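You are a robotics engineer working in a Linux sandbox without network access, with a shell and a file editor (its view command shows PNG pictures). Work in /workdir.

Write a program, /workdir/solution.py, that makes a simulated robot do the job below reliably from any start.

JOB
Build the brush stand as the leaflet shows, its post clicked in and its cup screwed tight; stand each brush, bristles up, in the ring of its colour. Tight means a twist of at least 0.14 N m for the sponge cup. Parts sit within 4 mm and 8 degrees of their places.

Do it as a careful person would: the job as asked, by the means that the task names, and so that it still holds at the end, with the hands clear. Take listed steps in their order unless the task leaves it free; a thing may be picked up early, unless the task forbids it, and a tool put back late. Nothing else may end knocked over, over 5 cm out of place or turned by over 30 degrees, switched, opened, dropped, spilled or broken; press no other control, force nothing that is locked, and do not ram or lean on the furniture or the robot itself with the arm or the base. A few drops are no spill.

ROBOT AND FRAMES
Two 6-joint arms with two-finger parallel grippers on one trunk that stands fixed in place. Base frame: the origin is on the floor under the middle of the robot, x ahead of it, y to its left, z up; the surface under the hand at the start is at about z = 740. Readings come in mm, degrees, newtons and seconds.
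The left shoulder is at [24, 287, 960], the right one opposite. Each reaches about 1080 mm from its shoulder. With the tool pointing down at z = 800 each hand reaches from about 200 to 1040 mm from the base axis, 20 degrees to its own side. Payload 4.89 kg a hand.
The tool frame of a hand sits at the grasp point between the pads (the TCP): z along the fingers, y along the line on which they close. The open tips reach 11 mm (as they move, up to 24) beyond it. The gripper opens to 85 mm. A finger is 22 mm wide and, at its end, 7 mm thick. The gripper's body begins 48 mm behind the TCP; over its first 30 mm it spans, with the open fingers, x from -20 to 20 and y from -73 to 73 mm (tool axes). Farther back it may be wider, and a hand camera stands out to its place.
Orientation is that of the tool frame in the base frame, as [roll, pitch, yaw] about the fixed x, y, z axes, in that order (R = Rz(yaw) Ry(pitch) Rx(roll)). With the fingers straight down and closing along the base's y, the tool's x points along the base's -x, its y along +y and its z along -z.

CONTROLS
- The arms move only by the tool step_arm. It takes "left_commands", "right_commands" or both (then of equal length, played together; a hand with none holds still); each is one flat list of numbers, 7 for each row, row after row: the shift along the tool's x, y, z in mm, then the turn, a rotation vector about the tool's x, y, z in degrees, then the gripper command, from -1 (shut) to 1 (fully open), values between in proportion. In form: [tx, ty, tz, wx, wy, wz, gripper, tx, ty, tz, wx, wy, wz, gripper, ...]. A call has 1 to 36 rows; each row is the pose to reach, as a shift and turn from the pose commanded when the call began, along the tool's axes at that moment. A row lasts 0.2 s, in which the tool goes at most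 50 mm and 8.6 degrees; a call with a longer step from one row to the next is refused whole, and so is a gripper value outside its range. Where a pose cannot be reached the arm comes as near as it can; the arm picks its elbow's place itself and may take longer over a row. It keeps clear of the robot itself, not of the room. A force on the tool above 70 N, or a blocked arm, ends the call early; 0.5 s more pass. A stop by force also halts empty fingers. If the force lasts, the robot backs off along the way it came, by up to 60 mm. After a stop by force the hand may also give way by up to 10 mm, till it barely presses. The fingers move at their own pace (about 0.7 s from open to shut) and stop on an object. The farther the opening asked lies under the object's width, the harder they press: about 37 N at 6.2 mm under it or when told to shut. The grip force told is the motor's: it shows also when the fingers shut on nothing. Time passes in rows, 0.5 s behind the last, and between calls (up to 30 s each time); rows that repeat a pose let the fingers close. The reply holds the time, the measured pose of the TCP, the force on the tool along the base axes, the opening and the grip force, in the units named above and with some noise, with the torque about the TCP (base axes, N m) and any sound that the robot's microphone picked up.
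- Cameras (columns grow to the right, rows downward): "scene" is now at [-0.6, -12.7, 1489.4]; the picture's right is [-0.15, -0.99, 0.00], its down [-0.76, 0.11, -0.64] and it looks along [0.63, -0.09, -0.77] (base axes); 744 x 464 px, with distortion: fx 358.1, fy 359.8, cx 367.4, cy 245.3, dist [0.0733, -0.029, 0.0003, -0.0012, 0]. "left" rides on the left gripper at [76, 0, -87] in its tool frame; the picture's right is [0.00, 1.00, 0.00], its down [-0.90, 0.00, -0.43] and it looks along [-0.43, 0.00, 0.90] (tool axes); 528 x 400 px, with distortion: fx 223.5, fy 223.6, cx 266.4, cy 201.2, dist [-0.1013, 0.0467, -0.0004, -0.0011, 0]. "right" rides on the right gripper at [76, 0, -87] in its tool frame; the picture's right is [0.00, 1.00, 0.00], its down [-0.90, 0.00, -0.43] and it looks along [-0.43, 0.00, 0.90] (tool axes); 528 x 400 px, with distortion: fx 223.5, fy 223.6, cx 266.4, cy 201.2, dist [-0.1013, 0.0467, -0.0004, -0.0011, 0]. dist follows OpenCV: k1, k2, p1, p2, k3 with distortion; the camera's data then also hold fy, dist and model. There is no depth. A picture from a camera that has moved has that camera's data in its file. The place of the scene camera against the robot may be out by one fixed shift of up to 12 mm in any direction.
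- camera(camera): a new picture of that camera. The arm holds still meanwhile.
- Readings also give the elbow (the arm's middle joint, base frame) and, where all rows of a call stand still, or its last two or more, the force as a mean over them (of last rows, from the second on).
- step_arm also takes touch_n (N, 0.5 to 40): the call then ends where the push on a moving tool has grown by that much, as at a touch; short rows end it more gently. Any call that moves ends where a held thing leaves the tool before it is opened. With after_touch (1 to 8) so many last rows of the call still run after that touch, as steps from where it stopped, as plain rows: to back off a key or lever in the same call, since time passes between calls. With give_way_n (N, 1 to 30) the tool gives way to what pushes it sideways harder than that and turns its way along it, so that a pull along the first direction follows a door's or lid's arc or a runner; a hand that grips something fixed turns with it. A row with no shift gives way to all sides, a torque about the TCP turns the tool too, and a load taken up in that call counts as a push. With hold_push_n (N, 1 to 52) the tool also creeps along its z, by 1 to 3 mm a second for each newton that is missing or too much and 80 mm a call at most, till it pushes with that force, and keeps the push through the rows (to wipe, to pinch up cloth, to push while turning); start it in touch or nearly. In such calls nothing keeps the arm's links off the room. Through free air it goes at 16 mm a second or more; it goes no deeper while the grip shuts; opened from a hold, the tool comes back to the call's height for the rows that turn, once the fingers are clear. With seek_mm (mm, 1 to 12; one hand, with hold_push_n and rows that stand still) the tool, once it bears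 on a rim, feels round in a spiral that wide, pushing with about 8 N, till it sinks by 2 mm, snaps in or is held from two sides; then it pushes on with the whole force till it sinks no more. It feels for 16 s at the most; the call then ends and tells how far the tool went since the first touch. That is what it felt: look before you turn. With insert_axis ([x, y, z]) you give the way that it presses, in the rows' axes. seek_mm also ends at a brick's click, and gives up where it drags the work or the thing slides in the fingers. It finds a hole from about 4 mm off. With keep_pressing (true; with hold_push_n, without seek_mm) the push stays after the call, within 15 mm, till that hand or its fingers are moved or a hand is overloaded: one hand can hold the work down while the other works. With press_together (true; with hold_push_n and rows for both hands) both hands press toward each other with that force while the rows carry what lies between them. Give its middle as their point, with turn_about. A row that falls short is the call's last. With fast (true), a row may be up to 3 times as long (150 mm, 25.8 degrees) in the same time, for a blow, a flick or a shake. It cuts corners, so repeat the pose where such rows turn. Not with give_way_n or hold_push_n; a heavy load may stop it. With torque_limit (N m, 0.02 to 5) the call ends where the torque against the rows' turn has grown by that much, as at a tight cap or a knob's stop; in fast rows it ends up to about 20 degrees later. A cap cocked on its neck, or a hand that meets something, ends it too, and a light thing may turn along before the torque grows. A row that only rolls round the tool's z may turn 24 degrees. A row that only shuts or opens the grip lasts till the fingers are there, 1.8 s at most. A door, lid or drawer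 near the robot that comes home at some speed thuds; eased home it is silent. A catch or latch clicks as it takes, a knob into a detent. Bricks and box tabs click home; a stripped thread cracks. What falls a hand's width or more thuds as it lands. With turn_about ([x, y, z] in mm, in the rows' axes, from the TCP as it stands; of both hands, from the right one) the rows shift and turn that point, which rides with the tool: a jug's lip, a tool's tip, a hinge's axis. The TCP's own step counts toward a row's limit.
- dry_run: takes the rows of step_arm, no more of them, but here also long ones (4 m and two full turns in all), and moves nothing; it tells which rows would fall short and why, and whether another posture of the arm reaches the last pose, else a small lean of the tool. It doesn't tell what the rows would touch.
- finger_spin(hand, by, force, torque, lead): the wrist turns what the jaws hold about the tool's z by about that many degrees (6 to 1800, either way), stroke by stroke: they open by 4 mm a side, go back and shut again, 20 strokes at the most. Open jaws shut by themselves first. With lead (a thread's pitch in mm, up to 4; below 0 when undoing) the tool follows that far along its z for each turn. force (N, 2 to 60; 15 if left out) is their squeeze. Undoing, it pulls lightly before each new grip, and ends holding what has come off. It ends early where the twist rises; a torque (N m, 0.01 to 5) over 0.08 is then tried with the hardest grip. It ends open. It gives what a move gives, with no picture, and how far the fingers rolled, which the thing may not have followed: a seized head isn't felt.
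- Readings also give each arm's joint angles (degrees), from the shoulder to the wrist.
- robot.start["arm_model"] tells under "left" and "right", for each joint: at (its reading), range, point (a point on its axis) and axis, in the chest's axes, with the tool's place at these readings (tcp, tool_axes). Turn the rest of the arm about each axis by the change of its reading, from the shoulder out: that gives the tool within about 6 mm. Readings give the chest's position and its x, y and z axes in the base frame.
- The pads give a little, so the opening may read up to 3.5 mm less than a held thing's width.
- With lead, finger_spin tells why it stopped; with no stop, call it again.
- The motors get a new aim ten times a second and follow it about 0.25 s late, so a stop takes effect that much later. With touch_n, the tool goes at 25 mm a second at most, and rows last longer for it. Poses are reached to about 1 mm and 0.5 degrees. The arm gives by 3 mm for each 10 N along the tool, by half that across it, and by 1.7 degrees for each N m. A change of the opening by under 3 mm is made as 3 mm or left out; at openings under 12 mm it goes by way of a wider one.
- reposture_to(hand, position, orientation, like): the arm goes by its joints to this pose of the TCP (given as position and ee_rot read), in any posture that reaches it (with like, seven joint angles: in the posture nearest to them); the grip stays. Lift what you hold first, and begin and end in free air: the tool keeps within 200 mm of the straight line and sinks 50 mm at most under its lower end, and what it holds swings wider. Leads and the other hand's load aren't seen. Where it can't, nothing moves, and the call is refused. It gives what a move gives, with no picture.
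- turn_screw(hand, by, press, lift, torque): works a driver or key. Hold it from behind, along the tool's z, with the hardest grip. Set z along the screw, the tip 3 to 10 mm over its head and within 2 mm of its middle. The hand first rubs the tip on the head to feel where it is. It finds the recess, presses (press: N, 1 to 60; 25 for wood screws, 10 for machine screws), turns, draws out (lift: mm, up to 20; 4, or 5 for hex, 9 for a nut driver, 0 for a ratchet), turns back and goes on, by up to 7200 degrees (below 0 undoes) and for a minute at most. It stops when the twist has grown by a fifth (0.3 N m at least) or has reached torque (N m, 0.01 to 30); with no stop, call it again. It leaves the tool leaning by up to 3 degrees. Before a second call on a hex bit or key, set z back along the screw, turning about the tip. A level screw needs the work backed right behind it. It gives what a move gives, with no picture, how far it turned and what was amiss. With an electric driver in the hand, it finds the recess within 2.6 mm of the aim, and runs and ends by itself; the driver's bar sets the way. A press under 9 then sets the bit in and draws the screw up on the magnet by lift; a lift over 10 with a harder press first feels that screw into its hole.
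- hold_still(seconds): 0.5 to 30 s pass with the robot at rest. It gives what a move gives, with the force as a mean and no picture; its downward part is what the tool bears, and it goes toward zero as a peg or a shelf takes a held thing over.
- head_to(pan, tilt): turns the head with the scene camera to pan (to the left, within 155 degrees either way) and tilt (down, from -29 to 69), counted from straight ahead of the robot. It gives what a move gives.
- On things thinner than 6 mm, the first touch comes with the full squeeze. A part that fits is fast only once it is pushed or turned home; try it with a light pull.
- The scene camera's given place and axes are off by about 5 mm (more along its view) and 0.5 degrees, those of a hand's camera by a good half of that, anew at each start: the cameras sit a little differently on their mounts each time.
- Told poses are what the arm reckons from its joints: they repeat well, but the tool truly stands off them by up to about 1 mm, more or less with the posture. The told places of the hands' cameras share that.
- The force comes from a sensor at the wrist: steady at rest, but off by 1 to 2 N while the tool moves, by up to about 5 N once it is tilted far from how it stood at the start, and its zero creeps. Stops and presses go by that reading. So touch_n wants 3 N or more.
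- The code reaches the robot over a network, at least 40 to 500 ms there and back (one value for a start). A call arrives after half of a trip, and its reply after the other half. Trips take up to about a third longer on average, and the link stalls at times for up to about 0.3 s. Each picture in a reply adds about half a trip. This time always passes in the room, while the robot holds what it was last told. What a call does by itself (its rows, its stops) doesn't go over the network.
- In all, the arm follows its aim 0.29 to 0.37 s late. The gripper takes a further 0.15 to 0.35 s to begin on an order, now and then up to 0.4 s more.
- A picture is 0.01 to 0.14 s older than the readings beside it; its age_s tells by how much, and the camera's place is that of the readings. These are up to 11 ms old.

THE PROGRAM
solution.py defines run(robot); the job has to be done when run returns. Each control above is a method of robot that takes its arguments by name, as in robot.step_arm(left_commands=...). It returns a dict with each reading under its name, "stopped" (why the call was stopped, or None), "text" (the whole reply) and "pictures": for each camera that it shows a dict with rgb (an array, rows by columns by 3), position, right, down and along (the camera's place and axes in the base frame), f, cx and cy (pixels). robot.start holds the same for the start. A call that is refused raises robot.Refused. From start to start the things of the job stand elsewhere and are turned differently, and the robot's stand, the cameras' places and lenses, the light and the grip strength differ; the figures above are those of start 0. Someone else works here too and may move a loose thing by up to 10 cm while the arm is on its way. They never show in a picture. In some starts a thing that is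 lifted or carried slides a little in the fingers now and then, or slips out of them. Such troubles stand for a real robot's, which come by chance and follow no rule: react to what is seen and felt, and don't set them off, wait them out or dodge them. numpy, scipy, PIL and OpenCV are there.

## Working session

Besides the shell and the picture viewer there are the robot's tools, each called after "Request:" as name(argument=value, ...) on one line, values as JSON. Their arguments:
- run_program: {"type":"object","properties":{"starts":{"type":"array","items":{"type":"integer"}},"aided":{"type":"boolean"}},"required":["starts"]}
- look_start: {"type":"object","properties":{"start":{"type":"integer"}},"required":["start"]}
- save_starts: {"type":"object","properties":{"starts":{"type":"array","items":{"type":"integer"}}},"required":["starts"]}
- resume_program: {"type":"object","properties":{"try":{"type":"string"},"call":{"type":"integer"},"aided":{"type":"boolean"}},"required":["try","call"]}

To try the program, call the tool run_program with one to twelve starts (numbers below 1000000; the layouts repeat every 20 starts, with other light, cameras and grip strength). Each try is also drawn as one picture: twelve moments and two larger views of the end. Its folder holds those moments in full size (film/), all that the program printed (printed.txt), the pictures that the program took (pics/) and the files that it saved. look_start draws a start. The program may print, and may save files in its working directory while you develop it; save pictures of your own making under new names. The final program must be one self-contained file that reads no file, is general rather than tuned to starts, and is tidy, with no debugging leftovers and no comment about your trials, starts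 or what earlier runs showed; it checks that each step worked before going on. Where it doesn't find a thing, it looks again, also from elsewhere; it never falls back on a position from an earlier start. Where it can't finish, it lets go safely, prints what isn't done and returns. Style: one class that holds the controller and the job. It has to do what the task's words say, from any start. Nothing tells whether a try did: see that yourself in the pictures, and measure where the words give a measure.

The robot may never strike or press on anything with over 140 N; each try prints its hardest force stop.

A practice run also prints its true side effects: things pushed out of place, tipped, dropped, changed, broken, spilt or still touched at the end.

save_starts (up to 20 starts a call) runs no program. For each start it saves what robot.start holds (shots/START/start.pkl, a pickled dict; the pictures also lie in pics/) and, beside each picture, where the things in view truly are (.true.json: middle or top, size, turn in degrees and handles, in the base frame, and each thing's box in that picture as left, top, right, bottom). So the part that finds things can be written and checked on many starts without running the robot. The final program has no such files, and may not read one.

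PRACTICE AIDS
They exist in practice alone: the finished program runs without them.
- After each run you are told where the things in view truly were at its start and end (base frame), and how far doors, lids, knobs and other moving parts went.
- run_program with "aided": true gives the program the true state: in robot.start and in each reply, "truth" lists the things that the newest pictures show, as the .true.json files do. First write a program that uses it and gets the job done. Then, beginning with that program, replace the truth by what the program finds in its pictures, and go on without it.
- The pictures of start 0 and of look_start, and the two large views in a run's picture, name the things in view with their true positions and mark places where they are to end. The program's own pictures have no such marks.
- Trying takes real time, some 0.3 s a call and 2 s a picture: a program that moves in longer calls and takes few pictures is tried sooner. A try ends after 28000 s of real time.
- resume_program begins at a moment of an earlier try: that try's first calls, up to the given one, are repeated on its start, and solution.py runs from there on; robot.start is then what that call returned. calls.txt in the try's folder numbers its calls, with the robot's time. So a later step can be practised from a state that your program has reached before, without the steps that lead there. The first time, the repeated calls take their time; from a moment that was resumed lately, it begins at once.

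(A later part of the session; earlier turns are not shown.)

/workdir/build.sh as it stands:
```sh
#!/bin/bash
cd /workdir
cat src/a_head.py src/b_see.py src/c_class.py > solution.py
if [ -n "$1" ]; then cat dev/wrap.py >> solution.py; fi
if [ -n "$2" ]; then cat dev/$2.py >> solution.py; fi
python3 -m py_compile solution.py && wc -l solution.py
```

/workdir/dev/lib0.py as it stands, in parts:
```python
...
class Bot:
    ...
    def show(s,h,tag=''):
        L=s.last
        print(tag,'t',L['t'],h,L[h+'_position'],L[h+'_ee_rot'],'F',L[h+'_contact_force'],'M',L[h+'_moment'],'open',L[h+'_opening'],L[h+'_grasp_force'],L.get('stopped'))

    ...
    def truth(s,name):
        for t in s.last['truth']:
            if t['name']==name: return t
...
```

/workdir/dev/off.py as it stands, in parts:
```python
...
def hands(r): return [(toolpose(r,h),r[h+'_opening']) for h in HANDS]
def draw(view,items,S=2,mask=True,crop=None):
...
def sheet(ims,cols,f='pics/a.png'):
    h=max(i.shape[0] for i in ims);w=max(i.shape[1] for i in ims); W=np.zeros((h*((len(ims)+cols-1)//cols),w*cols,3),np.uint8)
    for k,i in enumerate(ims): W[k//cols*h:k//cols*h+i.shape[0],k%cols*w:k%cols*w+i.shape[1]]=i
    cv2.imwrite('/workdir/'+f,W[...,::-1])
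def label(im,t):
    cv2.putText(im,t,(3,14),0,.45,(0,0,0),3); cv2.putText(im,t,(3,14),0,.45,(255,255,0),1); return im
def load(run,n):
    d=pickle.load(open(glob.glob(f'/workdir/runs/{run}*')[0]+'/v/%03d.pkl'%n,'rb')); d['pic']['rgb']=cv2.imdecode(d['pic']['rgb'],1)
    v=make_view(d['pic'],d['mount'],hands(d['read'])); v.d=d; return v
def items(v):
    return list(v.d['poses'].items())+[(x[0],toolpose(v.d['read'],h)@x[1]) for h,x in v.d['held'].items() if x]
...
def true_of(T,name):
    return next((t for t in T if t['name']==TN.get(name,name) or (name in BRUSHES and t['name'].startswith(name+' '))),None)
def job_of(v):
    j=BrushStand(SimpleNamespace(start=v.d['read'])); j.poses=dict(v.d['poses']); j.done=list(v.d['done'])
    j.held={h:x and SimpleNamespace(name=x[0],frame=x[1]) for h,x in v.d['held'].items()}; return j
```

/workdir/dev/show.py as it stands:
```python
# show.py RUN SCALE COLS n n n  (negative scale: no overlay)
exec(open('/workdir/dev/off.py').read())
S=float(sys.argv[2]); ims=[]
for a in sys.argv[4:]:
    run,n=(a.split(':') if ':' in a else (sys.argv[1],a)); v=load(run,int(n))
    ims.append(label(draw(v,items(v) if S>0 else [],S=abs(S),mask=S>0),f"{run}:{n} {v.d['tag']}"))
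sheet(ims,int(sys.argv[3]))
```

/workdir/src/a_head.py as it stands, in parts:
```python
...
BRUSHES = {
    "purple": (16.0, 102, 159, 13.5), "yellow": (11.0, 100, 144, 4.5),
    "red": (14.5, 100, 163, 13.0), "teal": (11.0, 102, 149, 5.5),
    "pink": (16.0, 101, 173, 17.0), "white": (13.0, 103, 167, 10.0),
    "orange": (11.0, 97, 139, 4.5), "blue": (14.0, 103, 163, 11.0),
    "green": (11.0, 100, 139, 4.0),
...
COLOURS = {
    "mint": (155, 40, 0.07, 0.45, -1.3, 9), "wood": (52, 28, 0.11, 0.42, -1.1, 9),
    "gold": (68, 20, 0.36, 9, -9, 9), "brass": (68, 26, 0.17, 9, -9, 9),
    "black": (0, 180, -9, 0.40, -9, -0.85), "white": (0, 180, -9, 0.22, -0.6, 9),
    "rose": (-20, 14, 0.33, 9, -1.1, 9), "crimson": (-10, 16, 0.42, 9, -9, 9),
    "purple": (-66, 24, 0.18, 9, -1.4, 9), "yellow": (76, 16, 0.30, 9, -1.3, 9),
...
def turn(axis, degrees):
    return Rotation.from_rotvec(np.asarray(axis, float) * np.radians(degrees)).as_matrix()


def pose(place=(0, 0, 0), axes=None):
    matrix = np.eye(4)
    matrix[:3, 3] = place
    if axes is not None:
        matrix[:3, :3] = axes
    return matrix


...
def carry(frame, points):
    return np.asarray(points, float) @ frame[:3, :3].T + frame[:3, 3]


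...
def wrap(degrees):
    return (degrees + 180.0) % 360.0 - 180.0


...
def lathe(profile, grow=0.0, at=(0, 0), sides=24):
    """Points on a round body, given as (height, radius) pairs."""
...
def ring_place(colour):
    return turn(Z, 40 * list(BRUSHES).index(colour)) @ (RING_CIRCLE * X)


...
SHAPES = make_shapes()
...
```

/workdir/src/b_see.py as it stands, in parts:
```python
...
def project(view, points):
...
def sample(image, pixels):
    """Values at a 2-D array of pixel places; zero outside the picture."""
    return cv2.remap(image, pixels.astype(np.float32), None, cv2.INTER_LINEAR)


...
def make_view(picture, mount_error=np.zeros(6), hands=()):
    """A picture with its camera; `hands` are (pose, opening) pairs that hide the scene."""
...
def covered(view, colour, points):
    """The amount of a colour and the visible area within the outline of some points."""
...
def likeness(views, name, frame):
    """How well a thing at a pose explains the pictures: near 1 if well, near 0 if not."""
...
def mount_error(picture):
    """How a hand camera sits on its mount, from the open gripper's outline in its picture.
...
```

Request:
run_program(starts=[4,5,8,9,10,17,21,35], aided=true)

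```text
start 4: the program ran to its end; ended at 53 s after 45 calls; force stops 0; side effects: none; picture: runs/011_start4/film.png
truly, at the start (base frame, mm): black sleeve middle [612.0, 217.0, 774.0], turned -96.0 degrees; guide disc middle [729.0, 198.0, 766.0], turned -87.0 degrees; gold sleeve middle [624.0, 122.0, 776.0], turned -87.0 degrees; blending egg middle [547.0, 183.0, 783.0], turned -72.0 degrees; pink powder brush middle [740.0, -276.0, 832.0], turned -92.0 degrees; teal crease brush middle [591.0, -212.0, 820.0], turned -92.0 degrees; red blush brush middle [666.0, -214.0, 828.0], turned -92.0 degrees; yellow shadow brush middle [588.0, -332.0, 818.0], turned -92.0 degrees; purple buffing brush middle [663.0, -334.0, 826.0], turned -92.0 degrees; green brow brush middle [665.0, -274.0, 816.0], turned -92.0 degrees; blue contour brush middle [738.0, -336.0, 828.0], turned -92.0 degrees; orange smudge brush middle [590.0, -272.0, 816.0], turned -92.0 degrees; white highlight brush middle [741.0, -216.0, 830.0], turned -92.0 degrees; gold post middle [621.0, 270.0, 805.0], turned -87.0 degrees; sponge cup middle [533.0, 316.0, 758.0], turned -165.0 degrees; brush block middle [664.0, -274.0, 758.0], turned -92.0 degrees
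truly, at the end (base frame, mm): black sleeve middle [612.0, 217.0, 774.0], turned -96.0 degrees; guide disc middle [729.0, 198.0, 766.0], turned -87.0 degrees; gold sleeve middle [624.0, 122.0, 776.0], turned -87.0 degrees; blending egg middle [547.0, 183.0, 783.0], turned -72.0 degrees; pink powder brush middle [740.0, -276.0, 832.0], turned -92.0 degrees; teal crease brush middle [591.0, -212.0, 820.0], turned -92.0 degrees; red blush brush middle [666.0, -214.0, 828.0], turned -92.0 degrees; yellow shadow brush middle [588.0, -332.0, 818.0], turned -92.0 degrees; purple buffing brush middle [663.0, -334.0, 826.0], turned -92.0 degrees; green brow brush middle [665.0, -274.0, 816.0], turned -92.0 degrees; blue contour brush middle [738.0, -336.0, 828.0], turned -92.0 degrees; orange smudge brush middle [590.0, -272.0, 816.0], turned -92.0 degrees; white highlight brush middle [741.0, -216.0, 830.0], turned -92.0 degrees; gold post middle [621.0, 270.0, 805.0], turned -87.0 degrees; sponge cup middle [533.0, 316.0, 758.0], turned -165.0 degrees; parts board middle [677.0, 195.0, 748.0], turned -87.0 degrees
real 34 cpu 2

start 5: the program ran to its end; ended at 60 s after 45 calls; force stops 0; side effects: none; picture: runs/011_start5/film.png
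truly, at the start (base frame, mm): black sleeve middle [437.0, 69.0, 774.0], turned 94.0 degrees; guide disc middle [593.0, 247.0, 766.0], turned -14.0 degrees; gold sleeve middle [397.0, 218.0, 776.0], turned -23.0 degrees; blending egg middle [495.0, 58.0, 783.0], turned -53.0 degrees; pink powder brush middle [590.0, -348.0, 832.0], turned -95.0 degrees; teal crease brush middle [445.0, -276.0, 820.0], turned -95.0 degrees; red blush brush middle [520.0, -282.0, 828.0], turned -95.0 degrees; yellow shadow brush middle [435.0, -396.0, 818.0], turned -95.0 degrees; purple buffing brush middle [510.0, -402.0, 826.0], turned -95.0 degrees; green brow brush middle [515.0, -342.0, 816.0], turned -95.0 degrees; blue contour brush middle [585.0, -408.0, 828.0], turned -95.0 degrees; orange smudge brush middle [440.0, -336.0, 816.0], turned -95.0 degrees; white highlight brush middle [595.0, -289.0, 830.0], turned -95.0 degrees; gold post middle [455.0, 206.0, 805.0], turned -81.0 degrees; sponge cup middle [439.0, 119.0, 769.0], turned -81.0 degrees; brush block middle [515.0, -343.0, 758.0], turned -95.0 degrees
truly, at the end (base frame, mm): black sleeve middle [437.0, 69.0, 774.0], turned 94.0 degrees; guide disc middle [593.0, 247.0, 766.0], turned -14.0 degrees; gold sleeve middle [397.0, 218.0, 776.0], turned -23.0 degrees; blending egg middle [495.0, 58.0, 783.0], turned -53.0 degrees; pink powder brush middle [590.0, -348.0, 832.0], turned -95.0 degrees; teal crease brush middle [445.0, -276.0, 820.0], turned -95.0 degrees; red blush brush middle [520.0, -282.0, 828.0], turned -95.0 degrees; yellow shadow brush middle [435.0, -396.0, 818.0], turned -95.0 degrees; purple buffing brush middle [510.0, -402.0, 826.0], turned -95.0 degrees; green brow brush middle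 [515.0, -342.0, 816.0], turned -95.0 degrees; blue contour brush middle [585.0, -408.0, 828.0], turned -95.0 degrees; orange smudge brush middle [440.0, -336.0, 816.0], turned -95.0 degrees; white highlight brush middle [595.0, -289.0, 830.0], turned -95.0 degrees; gold post middle [455.0, 206.0, 805.0], turned -81.0 degrees; sponge cup middle [439.0, 119.0, 769.0], turned -81.0 degrees; parts board middle [520.0, 138.0, 748.0], turned -81.0 degrees
real 33 cpu 3

start 8: the program ran to its end; ended at 84 s after 56 calls; force stops 0; side effects: none; picture: runs/011_start8/film.png
truly, at the start (base frame, mm): black sleeve middle [505.0, 274.0, 753.0], turned 90.0 degrees; guide disc middle [741.0, 231.0, 766.0], turned 93.0 degrees; gold sleeve middle [546.0, 186.0, 776.0], turned 102.0 degrees; blending egg middle [565.0, 341.0, 783.0], turned 167.0 degrees; pink powder brush middle [745.0, -249.0, 832.0], turned -91.0 degrees; teal crease brush middle [595.0, -187.0, 820.0], turned -91.0 degrees; red blush brush middle [670.0, -188.0, 828.0], turned -91.0 degrees; yellow shadow brush middle [594.0, -307.0, 818.0], turned -91.0 degrees; purple buffing brush middle [669.0, -308.0, 826.0], turned -91.0 degrees; green brow brush middle [670.0, -248.0, 816.0], turned -91.0 degrees; blue contour brush middle [744.0, -309.0, 828.0], turned -91.0 degrees; orange smudge brush middle [595.0, -247.0, 816.0], turned -91.0 degrees; white highlight brush middle [745.0, -189.0, 830.0], turned -91.0 degrees; gold post middle [625.0, 341.0, 805.0], turned -92.0 degrees; sponge cup middle [603.0, 239.0, 769.0], turned -11.0 degrees; brush block middle [669.0, -248.0, 758.0], turned -91.0 degrees
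truly, at the end (base frame, mm): black sleeve middle [505.0, 274.0, 753.0], turned 90.0 degrees; guide disc middle [741.0, 231.0, 766.0], turned 93.0 degrees; gold sleeve middle [546.0, 186.0, 776.0], turned 102.0 degrees; blending egg middle [565.0, 341.0, 783.0], turned 167.0 degrees; pink powder brush middle [745.0, -249.0, 832.0], turned -91.0 degrees; teal crease brush middle [595.0, -187.0, 820.0], turned -91.0 degrees; red blush brush middle [670.0, -188.0, 828.0], turned -91.0 degrees; yellow shadow brush middle [594.0, -307.0, 818.0], turned -91.0 degrees; purple buffing brush middle [669.0, -308.0, 826.0], turned -91.0 degrees; green brow brush middle [670.0, -248.0, 816.0], turned -91.0 degrees; blue contour brush middle [744.0, -309.0, 828.0], turned -91.0 degrees; orange smudge brush middle [595.0, -247.0, 816.0], turned -91.0 degrees; white highlight brush middle [745.0, -189.0, 830.0], turned -91.0 degrees; gold post middle [625.0, 341.0, 805.0], turned -92.0 degrees; sponge cup middle [603.0, 239.0, 769.0], turned -11.0 degrees; parts board middle [674.0, 261.0, 748.0], turned -92.0 degrees
real 46 cpu 3

start 9: the program ran to its end; ended at 81 s after 56 calls; force stops 0; side effects: none; picture: runs/011_start9/film.png
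truly, at the start (base frame, mm): black sleeve middle [414.0, 255.0, 774.0], turned 85.0 degrees; guide disc middle [589.0, 195.0, 766.0], turned -88.0 degrees; gold sleeve middle [369.0, 232.0, 754.0], turned 81.0 degrees; blending egg middle [424.0, 120.0, 783.0], turned -88.0 degrees; pink powder brush middle [563.0, -288.0, 832.0], turned -90.0 degrees; teal crease brush middle [414.0, -227.0, 820.0], turned -90.0 degrees; red blush brush middle [489.0, -228.0, 828.0], turned -90.0 degrees; yellow shadow brush middle [413.0, -347.0, 818.0], turned -90.0 degrees; purple buffing brush middle [488.0, -348.0, 826.0], turned -90.0 degrees; green brow brush middle [488.0, -288.0, 816.0], turned -90.0 degrees; blue contour brush middle [563.0, -348.0, 828.0], turned -90.0 degrees; orange smudge brush middle [413.0, -287.0, 816.0], turned -90.0 degrees; white highlight brush middle [564.0, -228.0, 830.0], turned -90.0 degrees; gold post middle [481.0, 270.0, 805.0], turned -88.0 degrees; sponge cup middle [454.0, 186.0, 769.0], turned -88.0 degrees; parts board middle [537.0, 194.0, 748.0], turned -88.0 degrees
truly, at the end (base frame, mm): black sleeve middle [414.0, 255.0, 774.0], turned 85.0 degrees; guide disc middle [589.0, 195.0, 766.0], turned -88.0 degrees; gold sleeve middle [369.0, 232.0, 754.0], turned 81.0 degrees; blending egg middle [424.0, 120.0, 783.0], turned -88.0 degrees; pink powder brush middle [563.0, -288.0, 832.0], turned -90.0 degrees; teal crease brush middle [414.0, -227.0, 820.0], turned -90.0 degrees; red blush brush middle [489.0, -228.0, 828.0], turned -90.0 degrees; yellow shadow brush middle [413.0, -347.0, 818.0], turned -90.0 degrees; purple buffing brush middle [488.0, -348.0, 826.0], turned -90.0 degrees; green brow brush middle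 [488.0, -288.0, 816.0], turned -90.0 degrees; blue contour brush middle [563.0, -348.0, 828.0], turned -90.0 degrees; orange smudge brush middle [413.0, -287.0, 816.0], turned -90.0 degrees; white highlight brush middle [564.0, -228.0, 830.0], turned -90.0 degrees; gold post middle [481.0, 270.0, 805.0], turned -88.0 degrees; sponge cup middle [454.0, 186.0, 769.0], turned -88.0 degrees; parts board middle [537.0, 194.0, 748.0], turned -88.0 degrees
real 44 cpu 3

start 10: the program ran to its end; ended at 62 s after 56 calls; force stops 0; side effects: none; picture: runs/011_start10/film.png
truly, at the start (base frame, mm): black sleeve middle [435.0, 218.0, 774.0], turned -16.0 degrees; guide disc middle [581.0, 162.0, 766.0], turned -89.0 degrees; gold sleeve middle [473.0, 90.0, 776.0], turned -89.0 degrees; blending egg middle [334.0, 98.0, 757.0], turned -94.0 degrees; pink powder brush middle [584.0, -343.0, 832.0], turned -96.0 degrees; teal crease brush middle [441.0, -268.0, 820.0], turned -96.0 degrees; red blush brush middle [515.0, -275.0, 828.0], turned -96.0 degrees; yellow shadow brush middle [428.0, -387.0, 818.0], turned -96.0 degrees; purple buffing brush middle [503.0, -395.0, 826.0], turned -96.0 degrees; green brow brush middle [509.0, -335.0, 816.0], turned -96.0 degrees; blue contour brush middle [577.0, -403.0, 828.0], turned -96.0 degrees; orange smudge brush middle [434.0, -327.0, 816.0], turned -96.0 degrees; white highlight brush middle [590.0, -283.0, 830.0], turned -96.0 degrees; gold post middle [474.0, 238.0, 805.0], turned -89.0 degrees; sponge cup middle [446.0, 155.0, 769.0], turned -89.0 degrees; parts board middle [529.0, 161.0, 748.0], turned -89.0 degrees
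truly, at the end (base frame, mm): black sleeve middle [435.0, 218.0, 774.0], turned -16.0 degrees; guide disc middle [581.0, 162.0, 766.0], turned -89.0 degrees; gold sleeve middle [473.0, 90.0, 776.0], turned -89.0 degrees; blending egg middle [334.0, 98.0, 757.0], turned -94.0 degrees; pink powder brush middle [584.0, -343.0, 832.0], turned -96.0 degrees; teal crease brush middle [441.0, -268.0, 820.0], turned -96.0 degrees; red blush brush middle [515.0, -275.0, 828.0], turned -96.0 degrees; yellow shadow brush middle [428.0, -387.0, 818.0], turned -96.0 degrees; purple buffing brush middle [503.0, -395.0, 826.0], turned -96.0 degrees; green brow brush middle [509.0, -335.0, 816.0], turned -96.0 degrees; blue contour brush middle [577.0, -403.0, 828.0], turned -96.0 degrees; orange smudge brush middle [434.0, -327.0, 816.0], turned -96.0 degrees; white highlight brush middle [590.0, -283.0, 830.0], turned -96.0 degrees; gold post middle [474.0, 238.0, 805.0], turned -89.0 degrees; sponge cup middle [446.0, 155.0, 769.0], turned -89.0 degrees; parts board middle [529.0, 161.0, 748.0], turned -89.0 degrees
real 38 cpu 3

start 17: the program ran to its end; ended at 63 s after 56 calls; force stops 0; side effects: none; picture: runs/011_start17/film.png
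truly, at the start (base frame, mm): black sleeve middle [416.0, 207.0, 774.0], turned 176.0 degrees; guide disc middle [528.0, 290.0, 766.0], turned -90.0 degrees; gold sleeve middle [406.0, 272.0, 776.0], turned -67.0 degrees; blending egg middle [295.0, 208.0, 758.0], turned 75.0 degrees; pink powder brush middle [553.0, -171.0, 832.0], turned -85.0 degrees; teal crease brush middle [398.0, -123.0, 820.0], turned -85.0 degrees; red blush brush middle [473.0, -117.0, 828.0], turned -85.0 degrees; yellow shadow brush middle [408.0, -243.0, 818.0], turned -85.0 degrees; purple buffing brush middle [483.0, -237.0, 826.0], turned -85.0 degrees; green brow brush middle [478.0, -177.0, 816.0], turned -85.0 degrees; blue contour brush middle [558.0, -231.0, 828.0], turned -85.0 degrees; orange smudge brush middle [403.0, -183.0, 816.0], turned -85.0 degrees; white highlight brush middle [548.0, -111.0, 830.0], turned -85.0 degrees; gold post middle [423.0, 368.0, 805.0], turned -90.0 degrees; sponge cup middle [342.0, 388.0, 769.0], turned 108.0 degrees; parts board middle [476.0, 290.0, 748.0], turned -90.0 degrees
truly, at the end (base frame, mm): black sleeve middle [416.0, 207.0, 774.0], turned 176.0 degrees; guide disc middle [528.0, 290.0, 766.0], turned -90.0 degrees; gold sleeve middle [406.0, 272.0, 776.0], turned -67.0 degrees; blending egg middle [295.0, 208.0, 758.0], turned 75.0 degrees; pink powder brush middle [553.0, -171.0, 832.0], turned -85.0 degrees; teal crease brush middle [398.0, -123.0, 820.0], turned -85.0 degrees; red blush brush middle [473.0, -117.0, 828.0], turned -85.0 degrees; yellow shadow brush middle [408.0, -243.0, 818.0], turned -85.0 degrees; purple buffing brush middle [483.0, -237.0, 826.0], turned -85.0 degrees; green brow brush middle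 [478.0, -177.0, 816.0], turned -85.0 degrees; blue contour brush middle [558.0, -231.0, 828.0], turned -85.0 degrees; orange smudge brush middle [403.0, -183.0, 816.0], turned -85.0 degrees; white highlight brush middle [548.0, -111.0, 830.0], turned -85.0 degrees; gold post middle [423.0, 368.0, 805.0], turned -90.0 degrees; sponge cup middle [342.0, 388.0, 769.0], turned 108.0 degrees; parts board middle [476.0, 290.0, 748.0], turned -90.0 degrees
real 38 cpu 3

start 21: the program ran to its end; ended at 47 s after 44 calls; force stops 0; side effects: none; picture: runs/011_start21/film.png
truly, at the start (base frame, mm): black sleeve middle [446.0, 270.0, 774.0], turned 137.0 degrees; guide disc middle [634.0, 233.0, 766.0], turned -91.0 degrees; gold sleeve middle [495.0, 239.0, 776.0], turned 170.0 degrees; blending egg middle [466.0, 167.0, 783.0], turned -91.0 degrees; pink powder brush middle [619.0, -222.0, 832.0], turned -85.0 degrees; teal crease brush middle [465.0, -175.0, 820.0], turned -85.0 degrees; red blush brush middle [540.0, -169.0, 828.0], turned -85.0 degrees; yellow shadow brush middle [475.0, -295.0, 818.0], turned -85.0 degrees; purple buffing brush middle [550.0, -288.0, 826.0], turned -85.0 degrees; green brow brush middle [545.0, -229.0, 816.0], turned -85.0 degrees; blue contour brush middle [624.0, -282.0, 828.0], turned -85.0 degrees; orange smudge brush middle [470.0, -235.0, 816.0], turned -85.0 degrees; white highlight brush middle [614.0, -163.0, 830.0], turned -85.0 degrees; gold post middle [531.0, 313.0, 805.0], turned -91.0 degrees; sponge cup middle [440.0, 365.0, 758.0], turned 44.0 degrees; parts board middle [582.0, 234.0, 748.0], turned -91.0 degrees
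truly, at the end (base frame, mm): black sleeve middle [446.0, 270.0, 774.0], turned 137.0 degrees; guide disc middle [634.0, 233.0, 766.0], turned -91.0 degrees; gold sleeve middle [495.0, 239.0, 776.0], turned 170.0 degrees; blending egg middle [466.0, 167.0, 783.0], turned -91.0 degrees; pink powder brush middle [619.0, -222.0, 832.0], turned -85.0 degrees; teal crease brush middle [465.0, -175.0, 820.0], turned -85.0 degrees; red blush brush middle [540.0, -169.0, 828.0], turned -85.0 degrees; yellow shadow brush middle [475.0, -295.0, 818.0], turned -85.0 degrees; purple buffing brush middle [550.0, -288.0, 826.0], turned -85.0 degrees; green brow brush middle [545.0, -229.0, 816.0], turned -85.0 degrees; blue contour brush middle [624.0, -282.0, 828.0], turned -85.0 degrees; orange smudge brush middle [470.0, -235.0, 816.0], turned -85.0 degrees; white highlight brush middle [614.0, -163.0, 830.0], turned -85.0 degrees; gold post middle [531.0, 313.0, 805.0], turned -91.0 degrees; sponge cup middle [440.0, 365.0, 758.0], turned 44.0 degrees; parts board middle [582.0, 234.0, 748.0], turned -91.0 degrees
real 32 cpu 3

start 35: the program ran to its end; ended at 66 s after 56 calls; force stops 0; side effects: none; picture: runs/011_start35/film.png
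truly, at the start (base frame, mm): black sleeve middle [493.0, 282.0, 774.0], turned 111.0 degrees; guide disc middle [637.0, 208.0, 766.0], turned -87.0 degrees; gold sleeve middle [532.0, 133.0, 776.0], turned -87.0 degrees; blending egg middle [409.0, 137.0, 761.0], turned -79.0 degrees; pink powder brush middle [623.0, -277.0, 832.0], turned -88.0 degrees; teal crease brush middle [472.0, -221.0, 820.0], turned -88.0 degrees; red blush brush middle [547.0, -219.0, 828.0], turned -88.0 degrees; yellow shadow brush middle [475.0, -341.0, 818.0], turned -88.0 degrees; purple buffing brush middle [550.0, -339.0, 826.0], turned -88.0 degrees; green brow brush middle [548.0, -279.0, 816.0], turned -88.0 degrees; blue contour brush middle [625.0, -337.0, 828.0], turned -88.0 degrees; orange smudge brush middle [473.0, -281.0, 816.0], turned -88.0 degrees; white highlight brush middle [622.0, -217.0, 830.0], turned -88.0 degrees; gold post middle [528.0, 281.0, 805.0], turned -87.0 degrees; sponge cup middle [458.0, 202.0, 769.0], turned 93.0 degrees; brush block middle [548.0, -279.0, 758.0], turned -88.0 degrees
truly, at the end (base frame, mm): black sleeve middle [493.0, 282.0, 774.0], turned 111.0 degrees; guide disc middle [637.0, 208.0, 766.0], turned -87.0 degrees; gold sleeve middle [532.0, 133.0, 776.0], turned -87.0 degrees; blending egg middle [409.0, 137.0, 761.0], turned -79.0 degrees; pink powder brush middle [623.0, -277.0, 832.0], turned -88.0 degrees; teal crease brush middle [472.0, -221.0, 820.0], turned -88.0 degrees; red blush brush middle [547.0, -219.0, 828.0], turned -88.0 degrees; yellow shadow brush middle [475.0, -341.0, 818.0], turned -88.0 degrees; purple buffing brush middle [550.0, -339.0, 826.0], turned -88.0 degrees; green brow brush middle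 [548.0, -279.0, 816.0], turned -88.0 degrees; blue contour brush middle [625.0, -337.0, 828.0], turned -88.0 degrees; orange smudge brush middle [473.0, -281.0, 816.0], turned -88.0 degrees; white highlight brush middle [622.0, -217.0, 830.0], turned -88.0 degrees; gold post middle [528.0, 281.0, 805.0], turned -87.0 degrees; sponge cup middle [458.0, 202.0, 769.0], turned 93.0 degrees; parts board middle [585.0, 206.0, 748.0], turned -87.0 degrees
real 38 cpu 3
```

```bash
cd /workdir; ls runs | tail -9
```

```text
010_start1
011_start10
011_start17
011_start21
011_start35
011_start4
011_start5
011_start8
011_start9
```

```bash
cd /workdir
cat > dev/t3.py <<'EOF'
exec(open('/workdir/dev/off.py').read())
ims=[]
for s in (4,5,8,9,10,17,21,35):
    run=f'011_start{s}'; T=[t for t,_ in pickle.load(open(f'runs/{run}/truth.pkl','rb')).values()]
    vs=[load(run,n) for n in range(7,11)]
    t=true_of(T,'disc'); R=turn(Z,t['yaw']+90); F=pose(np.array(t['centre'])-R@(4,0,10),R)
    out=[]
    for p in SHAPES['disc'].pieces:
        i=sum(covered(v,p.colour,carry(F,p.points)) for v in vs); b=sum(covered(v,p.colour,carry(F,p.halo)) for v in vs)-i
        out.append('%s %.2f/%.2f'%(p.colour[:3],i[0]/i[1],b[0]/b[1]))
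    print(s,round(likeness(vs,'disc',F),2),*out)
    v=vs[1]; o=[]
    for c in BRUSHES:
        px=project(v,carry(F,lathe([(6.5,BRUSHES[c][0]/2+5.5)],at=ring_place(c))))[None]
        o.append('%s %d,%.2f,%.2f'%(c[:3],np.median(sample(v.hue,px)),np.median(sample(v.chroma,px)),np.median(sample(v.light,px))))
    print('     ',*o)
    ims.append(label(draw(v,[('disc',F)],S=3,mask=False,crop=(F[:3,3],75)),str(s)))
sheet(ims,4)
EOF
python3 dev/t3.py
```

```text
4 0.21 bla 0.67/0.00 pur 0.70/0.96 yel 0.84/0.68 red 0.68/0.56 tea 0.73/0.69 pin 0.63/0.66 whi 0.82/0.39 ora 0.80/0.52 blu 0.69/0.92 gre 0.80/0.63
      pur -64,0.45,-0.70 yel 73,0.58,-0.48 red -8,0.66,-0.98 tea -177,0.55,-0.65 pin -22,0.40,-0.18 whi -92,0.02,0.11 ora 38,0.60,-0.57 blu -123,0.50,-0.73 gre 137,0.50,-0.81
5 0.24 bla 0.70/0.05 pur 0.74/0.88 yel 0.73/0.52 red 0.68/0.47 tea 0.76/0.70 pin 0.60/0.49 whi 0.72/0.27 ora 0.77/0.55 blu 0.78/0.93 gre 0.80/0.60
      pur -67,0.41,-0.71 yel 72,0.48,-0.46 red -9,0.66,-0.74 tea -176,0.56,-0.45 pin -21,0.38,-0.19 whi -1,0.01,-0.04 ora 36,0.52,-0.56 blu -124,0.45,-0.73 gre 140,0.44,-0.79
8 0.19 bla 0.68/0.05 pur 0.66/0.87 yel 0.81/0.60 red 0.67/0.59 tea 0.77/0.79 pin 0.61/0.55 whi 0.74/0.34 ora 0.80/0.65 blu 0.68/0.85 gre 0.76/0.61
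      pur -65,0.47,-0.47 yel 74,0.64,-0.43 red -6,0.75,-0.87 tea -178,0.55,-0.74 pin -17,0.38,-0.36 whi 40,0.02,-0.06 ora 39,0.58,-0.56 blu -122,0.44,-0.71 gre 136,0.50,-0.55
9 0.2 bla 0.65/0.07 pur 0.70/0.87 yel 0.85/0.62 red 0.65/0.59 tea 0.73/0.66 pin 0.63/0.62 whi 0.82/0.46 ora 0.78/0.56 blu 0.69/0.78 gre 0.78/0.59
      pur -65,0.42,-0.67 yel 73,0.54,-0.54 red -7,0.65,-0.72 tea -175,0.50,-0.47 pin -26,0.34,-0.15 whi -106,0.02,0.04 ora 37,0.57,-0.65 blu -123,0.46,-0.76 gre 137,0.46,-0.84
10 0.19 bla 0.66/0.08 pur 0.71/0.93 yel 0.84/0.65 red 0.68/0.57 tea 0.71/0.67 pin 0.63/0.65 whi 0.77/0.38 ora 0.77/0.51 blu 0.70/0.86 gre 0.79/0.62
      pur -65,0.43,-0.66 yel 74,0.54,-0.44 red -8,0.67,-0.77 tea -176,0.52,-0.45 pin -24,0.35,-0.12 whi -79,0.01,-0.04 ora 38,0.55,-0.62 blu -122,0.47,-0.74 gre 138,0.46,-0.81
17 0.19 bla 0.64/0.03 pur 0.71/0.92 yel 0.88/0.71 red 0.67/0.60 tea 0.71/0.68 pin 0.65/0.64 whi 0.78/0.45 ora 0.79/0.55 blu 0.70/0.84 gre 0.80/0.66
      pur -66,0.45,-0.61 yel 76,0.59,-0.44 red -6,0.64,-0.80 tea -176,0.47,-0.61 pin -24,0.34,-0.16 whi -16,0.01,-0.00 ora 39,0.59,-0.59 blu -123,0.48,-0.73 gre 136,0.49,-0.82
21 0.18 bla 0.63/0.08 pur 0.72/0.93 yel 0.88/0.66 red 0.67/0.58 tea 0.75/0.71 pin 0.65/0.70 whi 0.86/0.50 ora 0.79/0.54 blu 0.70/0.87 gre 0.79/0.60
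      pur -66,0.45,-0.73 yel 73,0.54,-0.58 red -9,0.61,-0.99 tea -176,0.51,-0.73 pin -24,0.38,-0.20 whi -112,0.03,0.07 ora 37,0.58,-0.59 blu -122,0.48,-0.77 gre 138,0.47,-0.86
35 0.23 bla 0.69/-0.00 pur 0.62/0.85 yel 0.77/0.52 red 0.66/0.59 tea 0.70/0.64 pin 0.57/0.55 whi 0.75/0.31 ora 0.76/0.48 blu 0.68/0.79 gre 0.75/0.64
      pur -61,0.42,-0.78 yel 71,0.57,-0.60 red -6,0.67,-1.05 tea 117,0.52,-0.64 pin -23,0.30,-0.17 whi -115,0.05,0.04 ora 40,0.62,-0.65 blu -125,0.46,-0.84 gre 134,0.47,-0.91
```

View /workdir/pics/a.png

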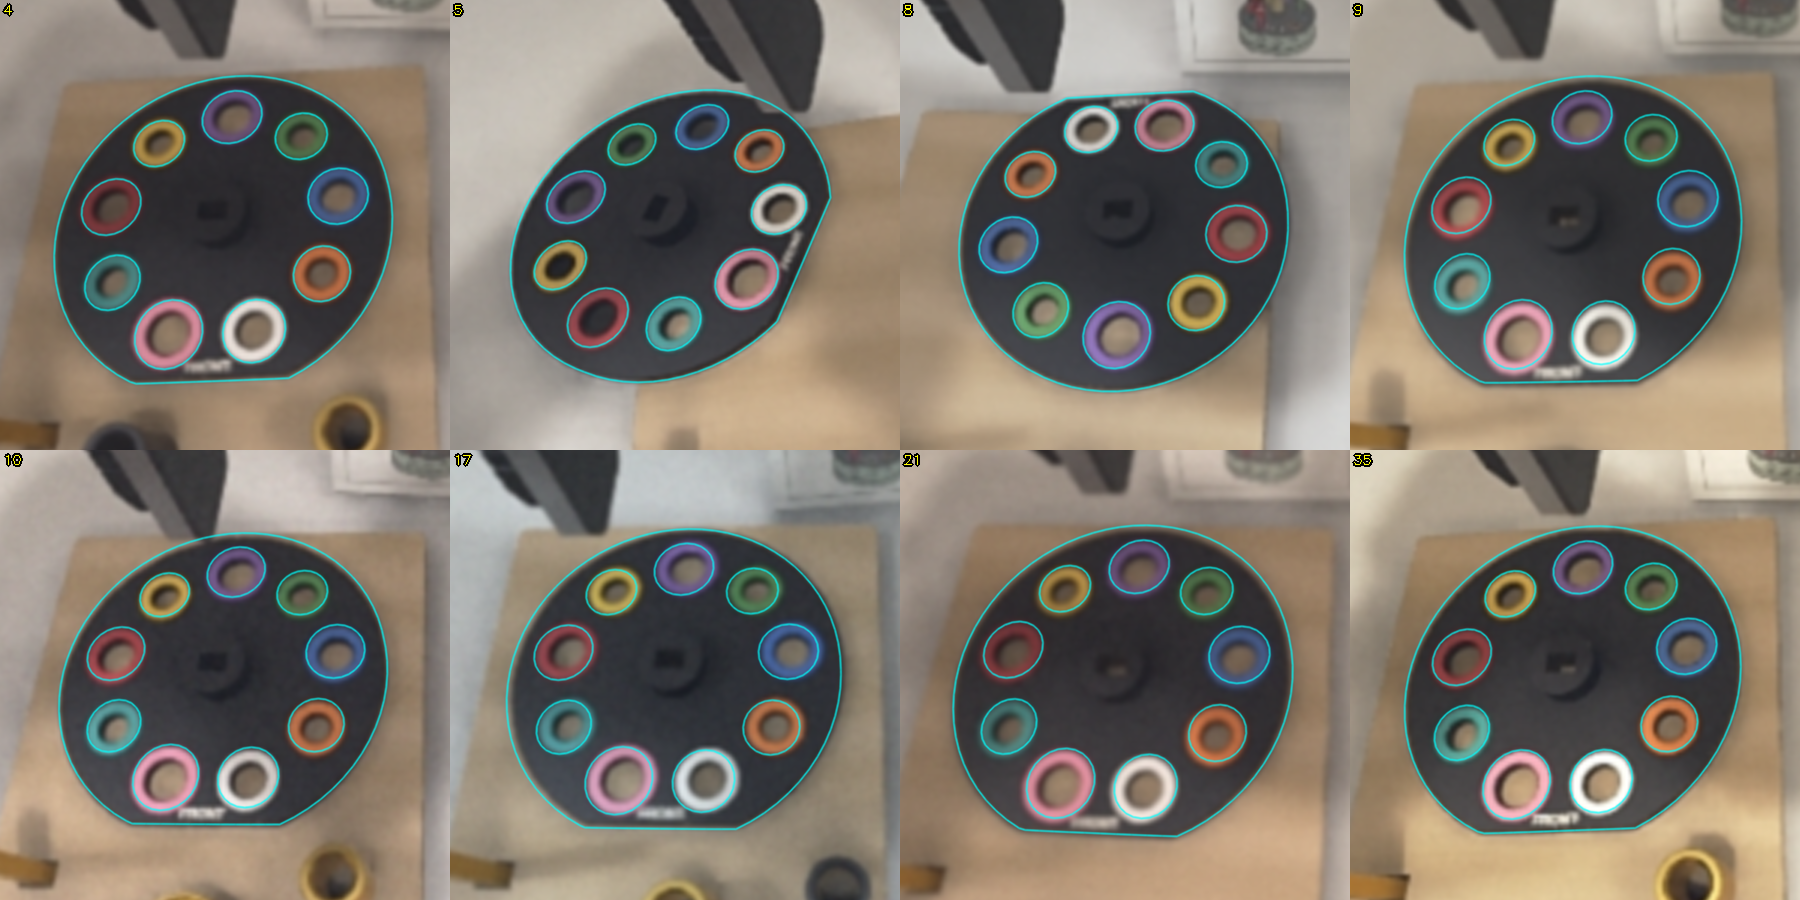

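```bash
cd /workdir && cat > dev/t4.py <<'EOF'
exec(open('/workdir/dev/off.py').read())
st={c:[] for c in BRUSHES}; bl=[]
for s in (4,5,8,9,10,17,21,35):
    run=f'011_start{s}'; T=[t for t,_ in pickle.load(open(f'runs/{run}/truth.pkl','rb')).values()]
    vs=[load(run,n) for n in range(2,5)]
    P={c:pose((*true_of(T,c)['centre'][:2],746)) for c in BRUSHES}
    sc=np.array([[likeness(vs,c,P[d]) for d in BRUSHES] for c in BRUSHES])
    print(s,np.diag(sc),'other',(sc-9*np.eye(9)).max(1))
    for c in BRUSHES:
        for v in vs:
            px=project(v,carry(P[c],np.linspace(45,95,12)[:,None]*Z))[None]
            st[c].append([np.median(wrap(sample(v.hue,px)-COLOURS[c][0])),np.median(sample(v.chroma,px)),np.median(sample(v.light,px))])
    v=load(run,8); t=true_of(T,'disc'); px=project(v,np.array(t['centre'])+lathe([(-3,30)]))[None]; bl.append([np.median(sample(m,px)) for m in (v.hue,v.chroma,v.light)])
for c in BRUSHES: print(c,*np.percentile(st[c],[15,50,85],axis=0).T)
print(np.array(bl).T)
d=pickle.load(open('shots/0/start.pkl','rb')); ME=mount_error(d['pictures']['right'])[0]
P={c:pose((*xy,746)) for c,xy in dict(green=(575,-297),purple=(579,-357),yellow=(504,-362),red=(571,-237),teal=(496,-242),pink=(650,-292),white=(645,-232),orange=(500,-302),blue=(654,-352)).items()}
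ims=[]
for f in ('009_start0/purple0','009_start0/teal0','004_start0/br1','004_start0/br2'):
    p=pickle.load(open(f'runs/{f}.pkl','rb')); v=make_view(p['pic'],ME,hands(p['read'])); ims.append(draw(v,P.items(),S=2.6,mask=False,crop=(np.array([575,-297,840]),150)))
sheet(ims,2)
EOF
python3 dev/t4.py
```

```text
4 [0.35 0.41 0.26 0.34 0.29 0.2  0.41 0.4  0.17] other [0.24 0.19 0.2  0.2  0.16 0.06 0.29 0.18 0.19]
5 [0.34 0.41 0.24 0.34 0.28 0.22 0.45 0.37 0.19] other [0.24 0.16 0.17 0.19 0.16 0.05 0.28 0.2  0.19]
8 [0.34 0.36 0.26 0.29 0.25 0.17 0.33 0.36 0.17] other [0.24 0.14 0.19 0.17 0.16 0.05 0.27 0.2  0.18]
9 [0.31 0.37 0.26 0.25 0.27 0.18 0.41 0.33 0.16] other [0.24 0.16 0.19 0.18 0.17 0.06 0.28 0.2  0.18]
10 [0.35 0.39 0.24 0.3  0.28 0.2  0.41 0.38 0.16] other [0.24 0.16 0.19 0.19 0.17 0.05 0.3  0.19 0.19]
17 [0.32 0.32 0.26 0.3  0.3  0.16 0.35 0.29 0.19] other [0.22 0.15 0.17 0.15 0.17 0.07 0.24 0.19 0.16]
21 [0.35 0.37 0.27 0.28 0.29 0.22 0.39 0.37 0.16] other [0.21 0.18 0.19 0.2  0.16 0.06 0.29 0.17 0.18]
35 [0.29 0.39 0.27 0.26 0.19 0.19 0.37 0.37 0.15] other [0.26 0.22 0.27 0.2  0.18 0.06 0.29 0.18 0.2 ]
purple [10.3  12.95 18.2 ] [0.51 0.6  0.62] [-1.1  -0.81 -0.67]
yellow [-12.64  -8.51  -6.1 ] [0.65 0.72 0.76] [-0.81 -0.62 -0.52]
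red [-4.81 -4.1  -2.66] [0.93 1.05 1.09] [-1.3  -1.12 -1.04]
teal [-3.44  0.57  6.94] [0.23 0.29 0.35] [-1.17 -1.02 -0.72]
pink [4.41 5.19 6.46] [0.56 0.58 0.61] [-0.81 -0.59 -0.51]
white [-0.9   2.51 17.1 ] [0.12 0.14 0.19] [-0.87 -0.57 -0.3 ]
orange [-8.14  0.21  3.35] [0.72 0.77 0.8 ] [-0.95 -0.79 -0.68]
blue [ 5.91  8.82 15.19] [0.43 0.5  0.53] [-0.94 -0.86 -0.75]
green [-82.83 -35.29 -22.97] [0.31 0.35 0.4 ] [-1.21 -1.14 -0.83]
[[ -94.48 -100.9   -98.38 -102.28 -102.62 -105.55  -96.97  -90.55]
 [   0.12    0.13    0.09    0.1     0.12    0.09    0.13    0.1 ]
 [  -1.38   -1.36   -1.4    -1.33   -1.34   -1.34   -1.35   -1.44]]
```

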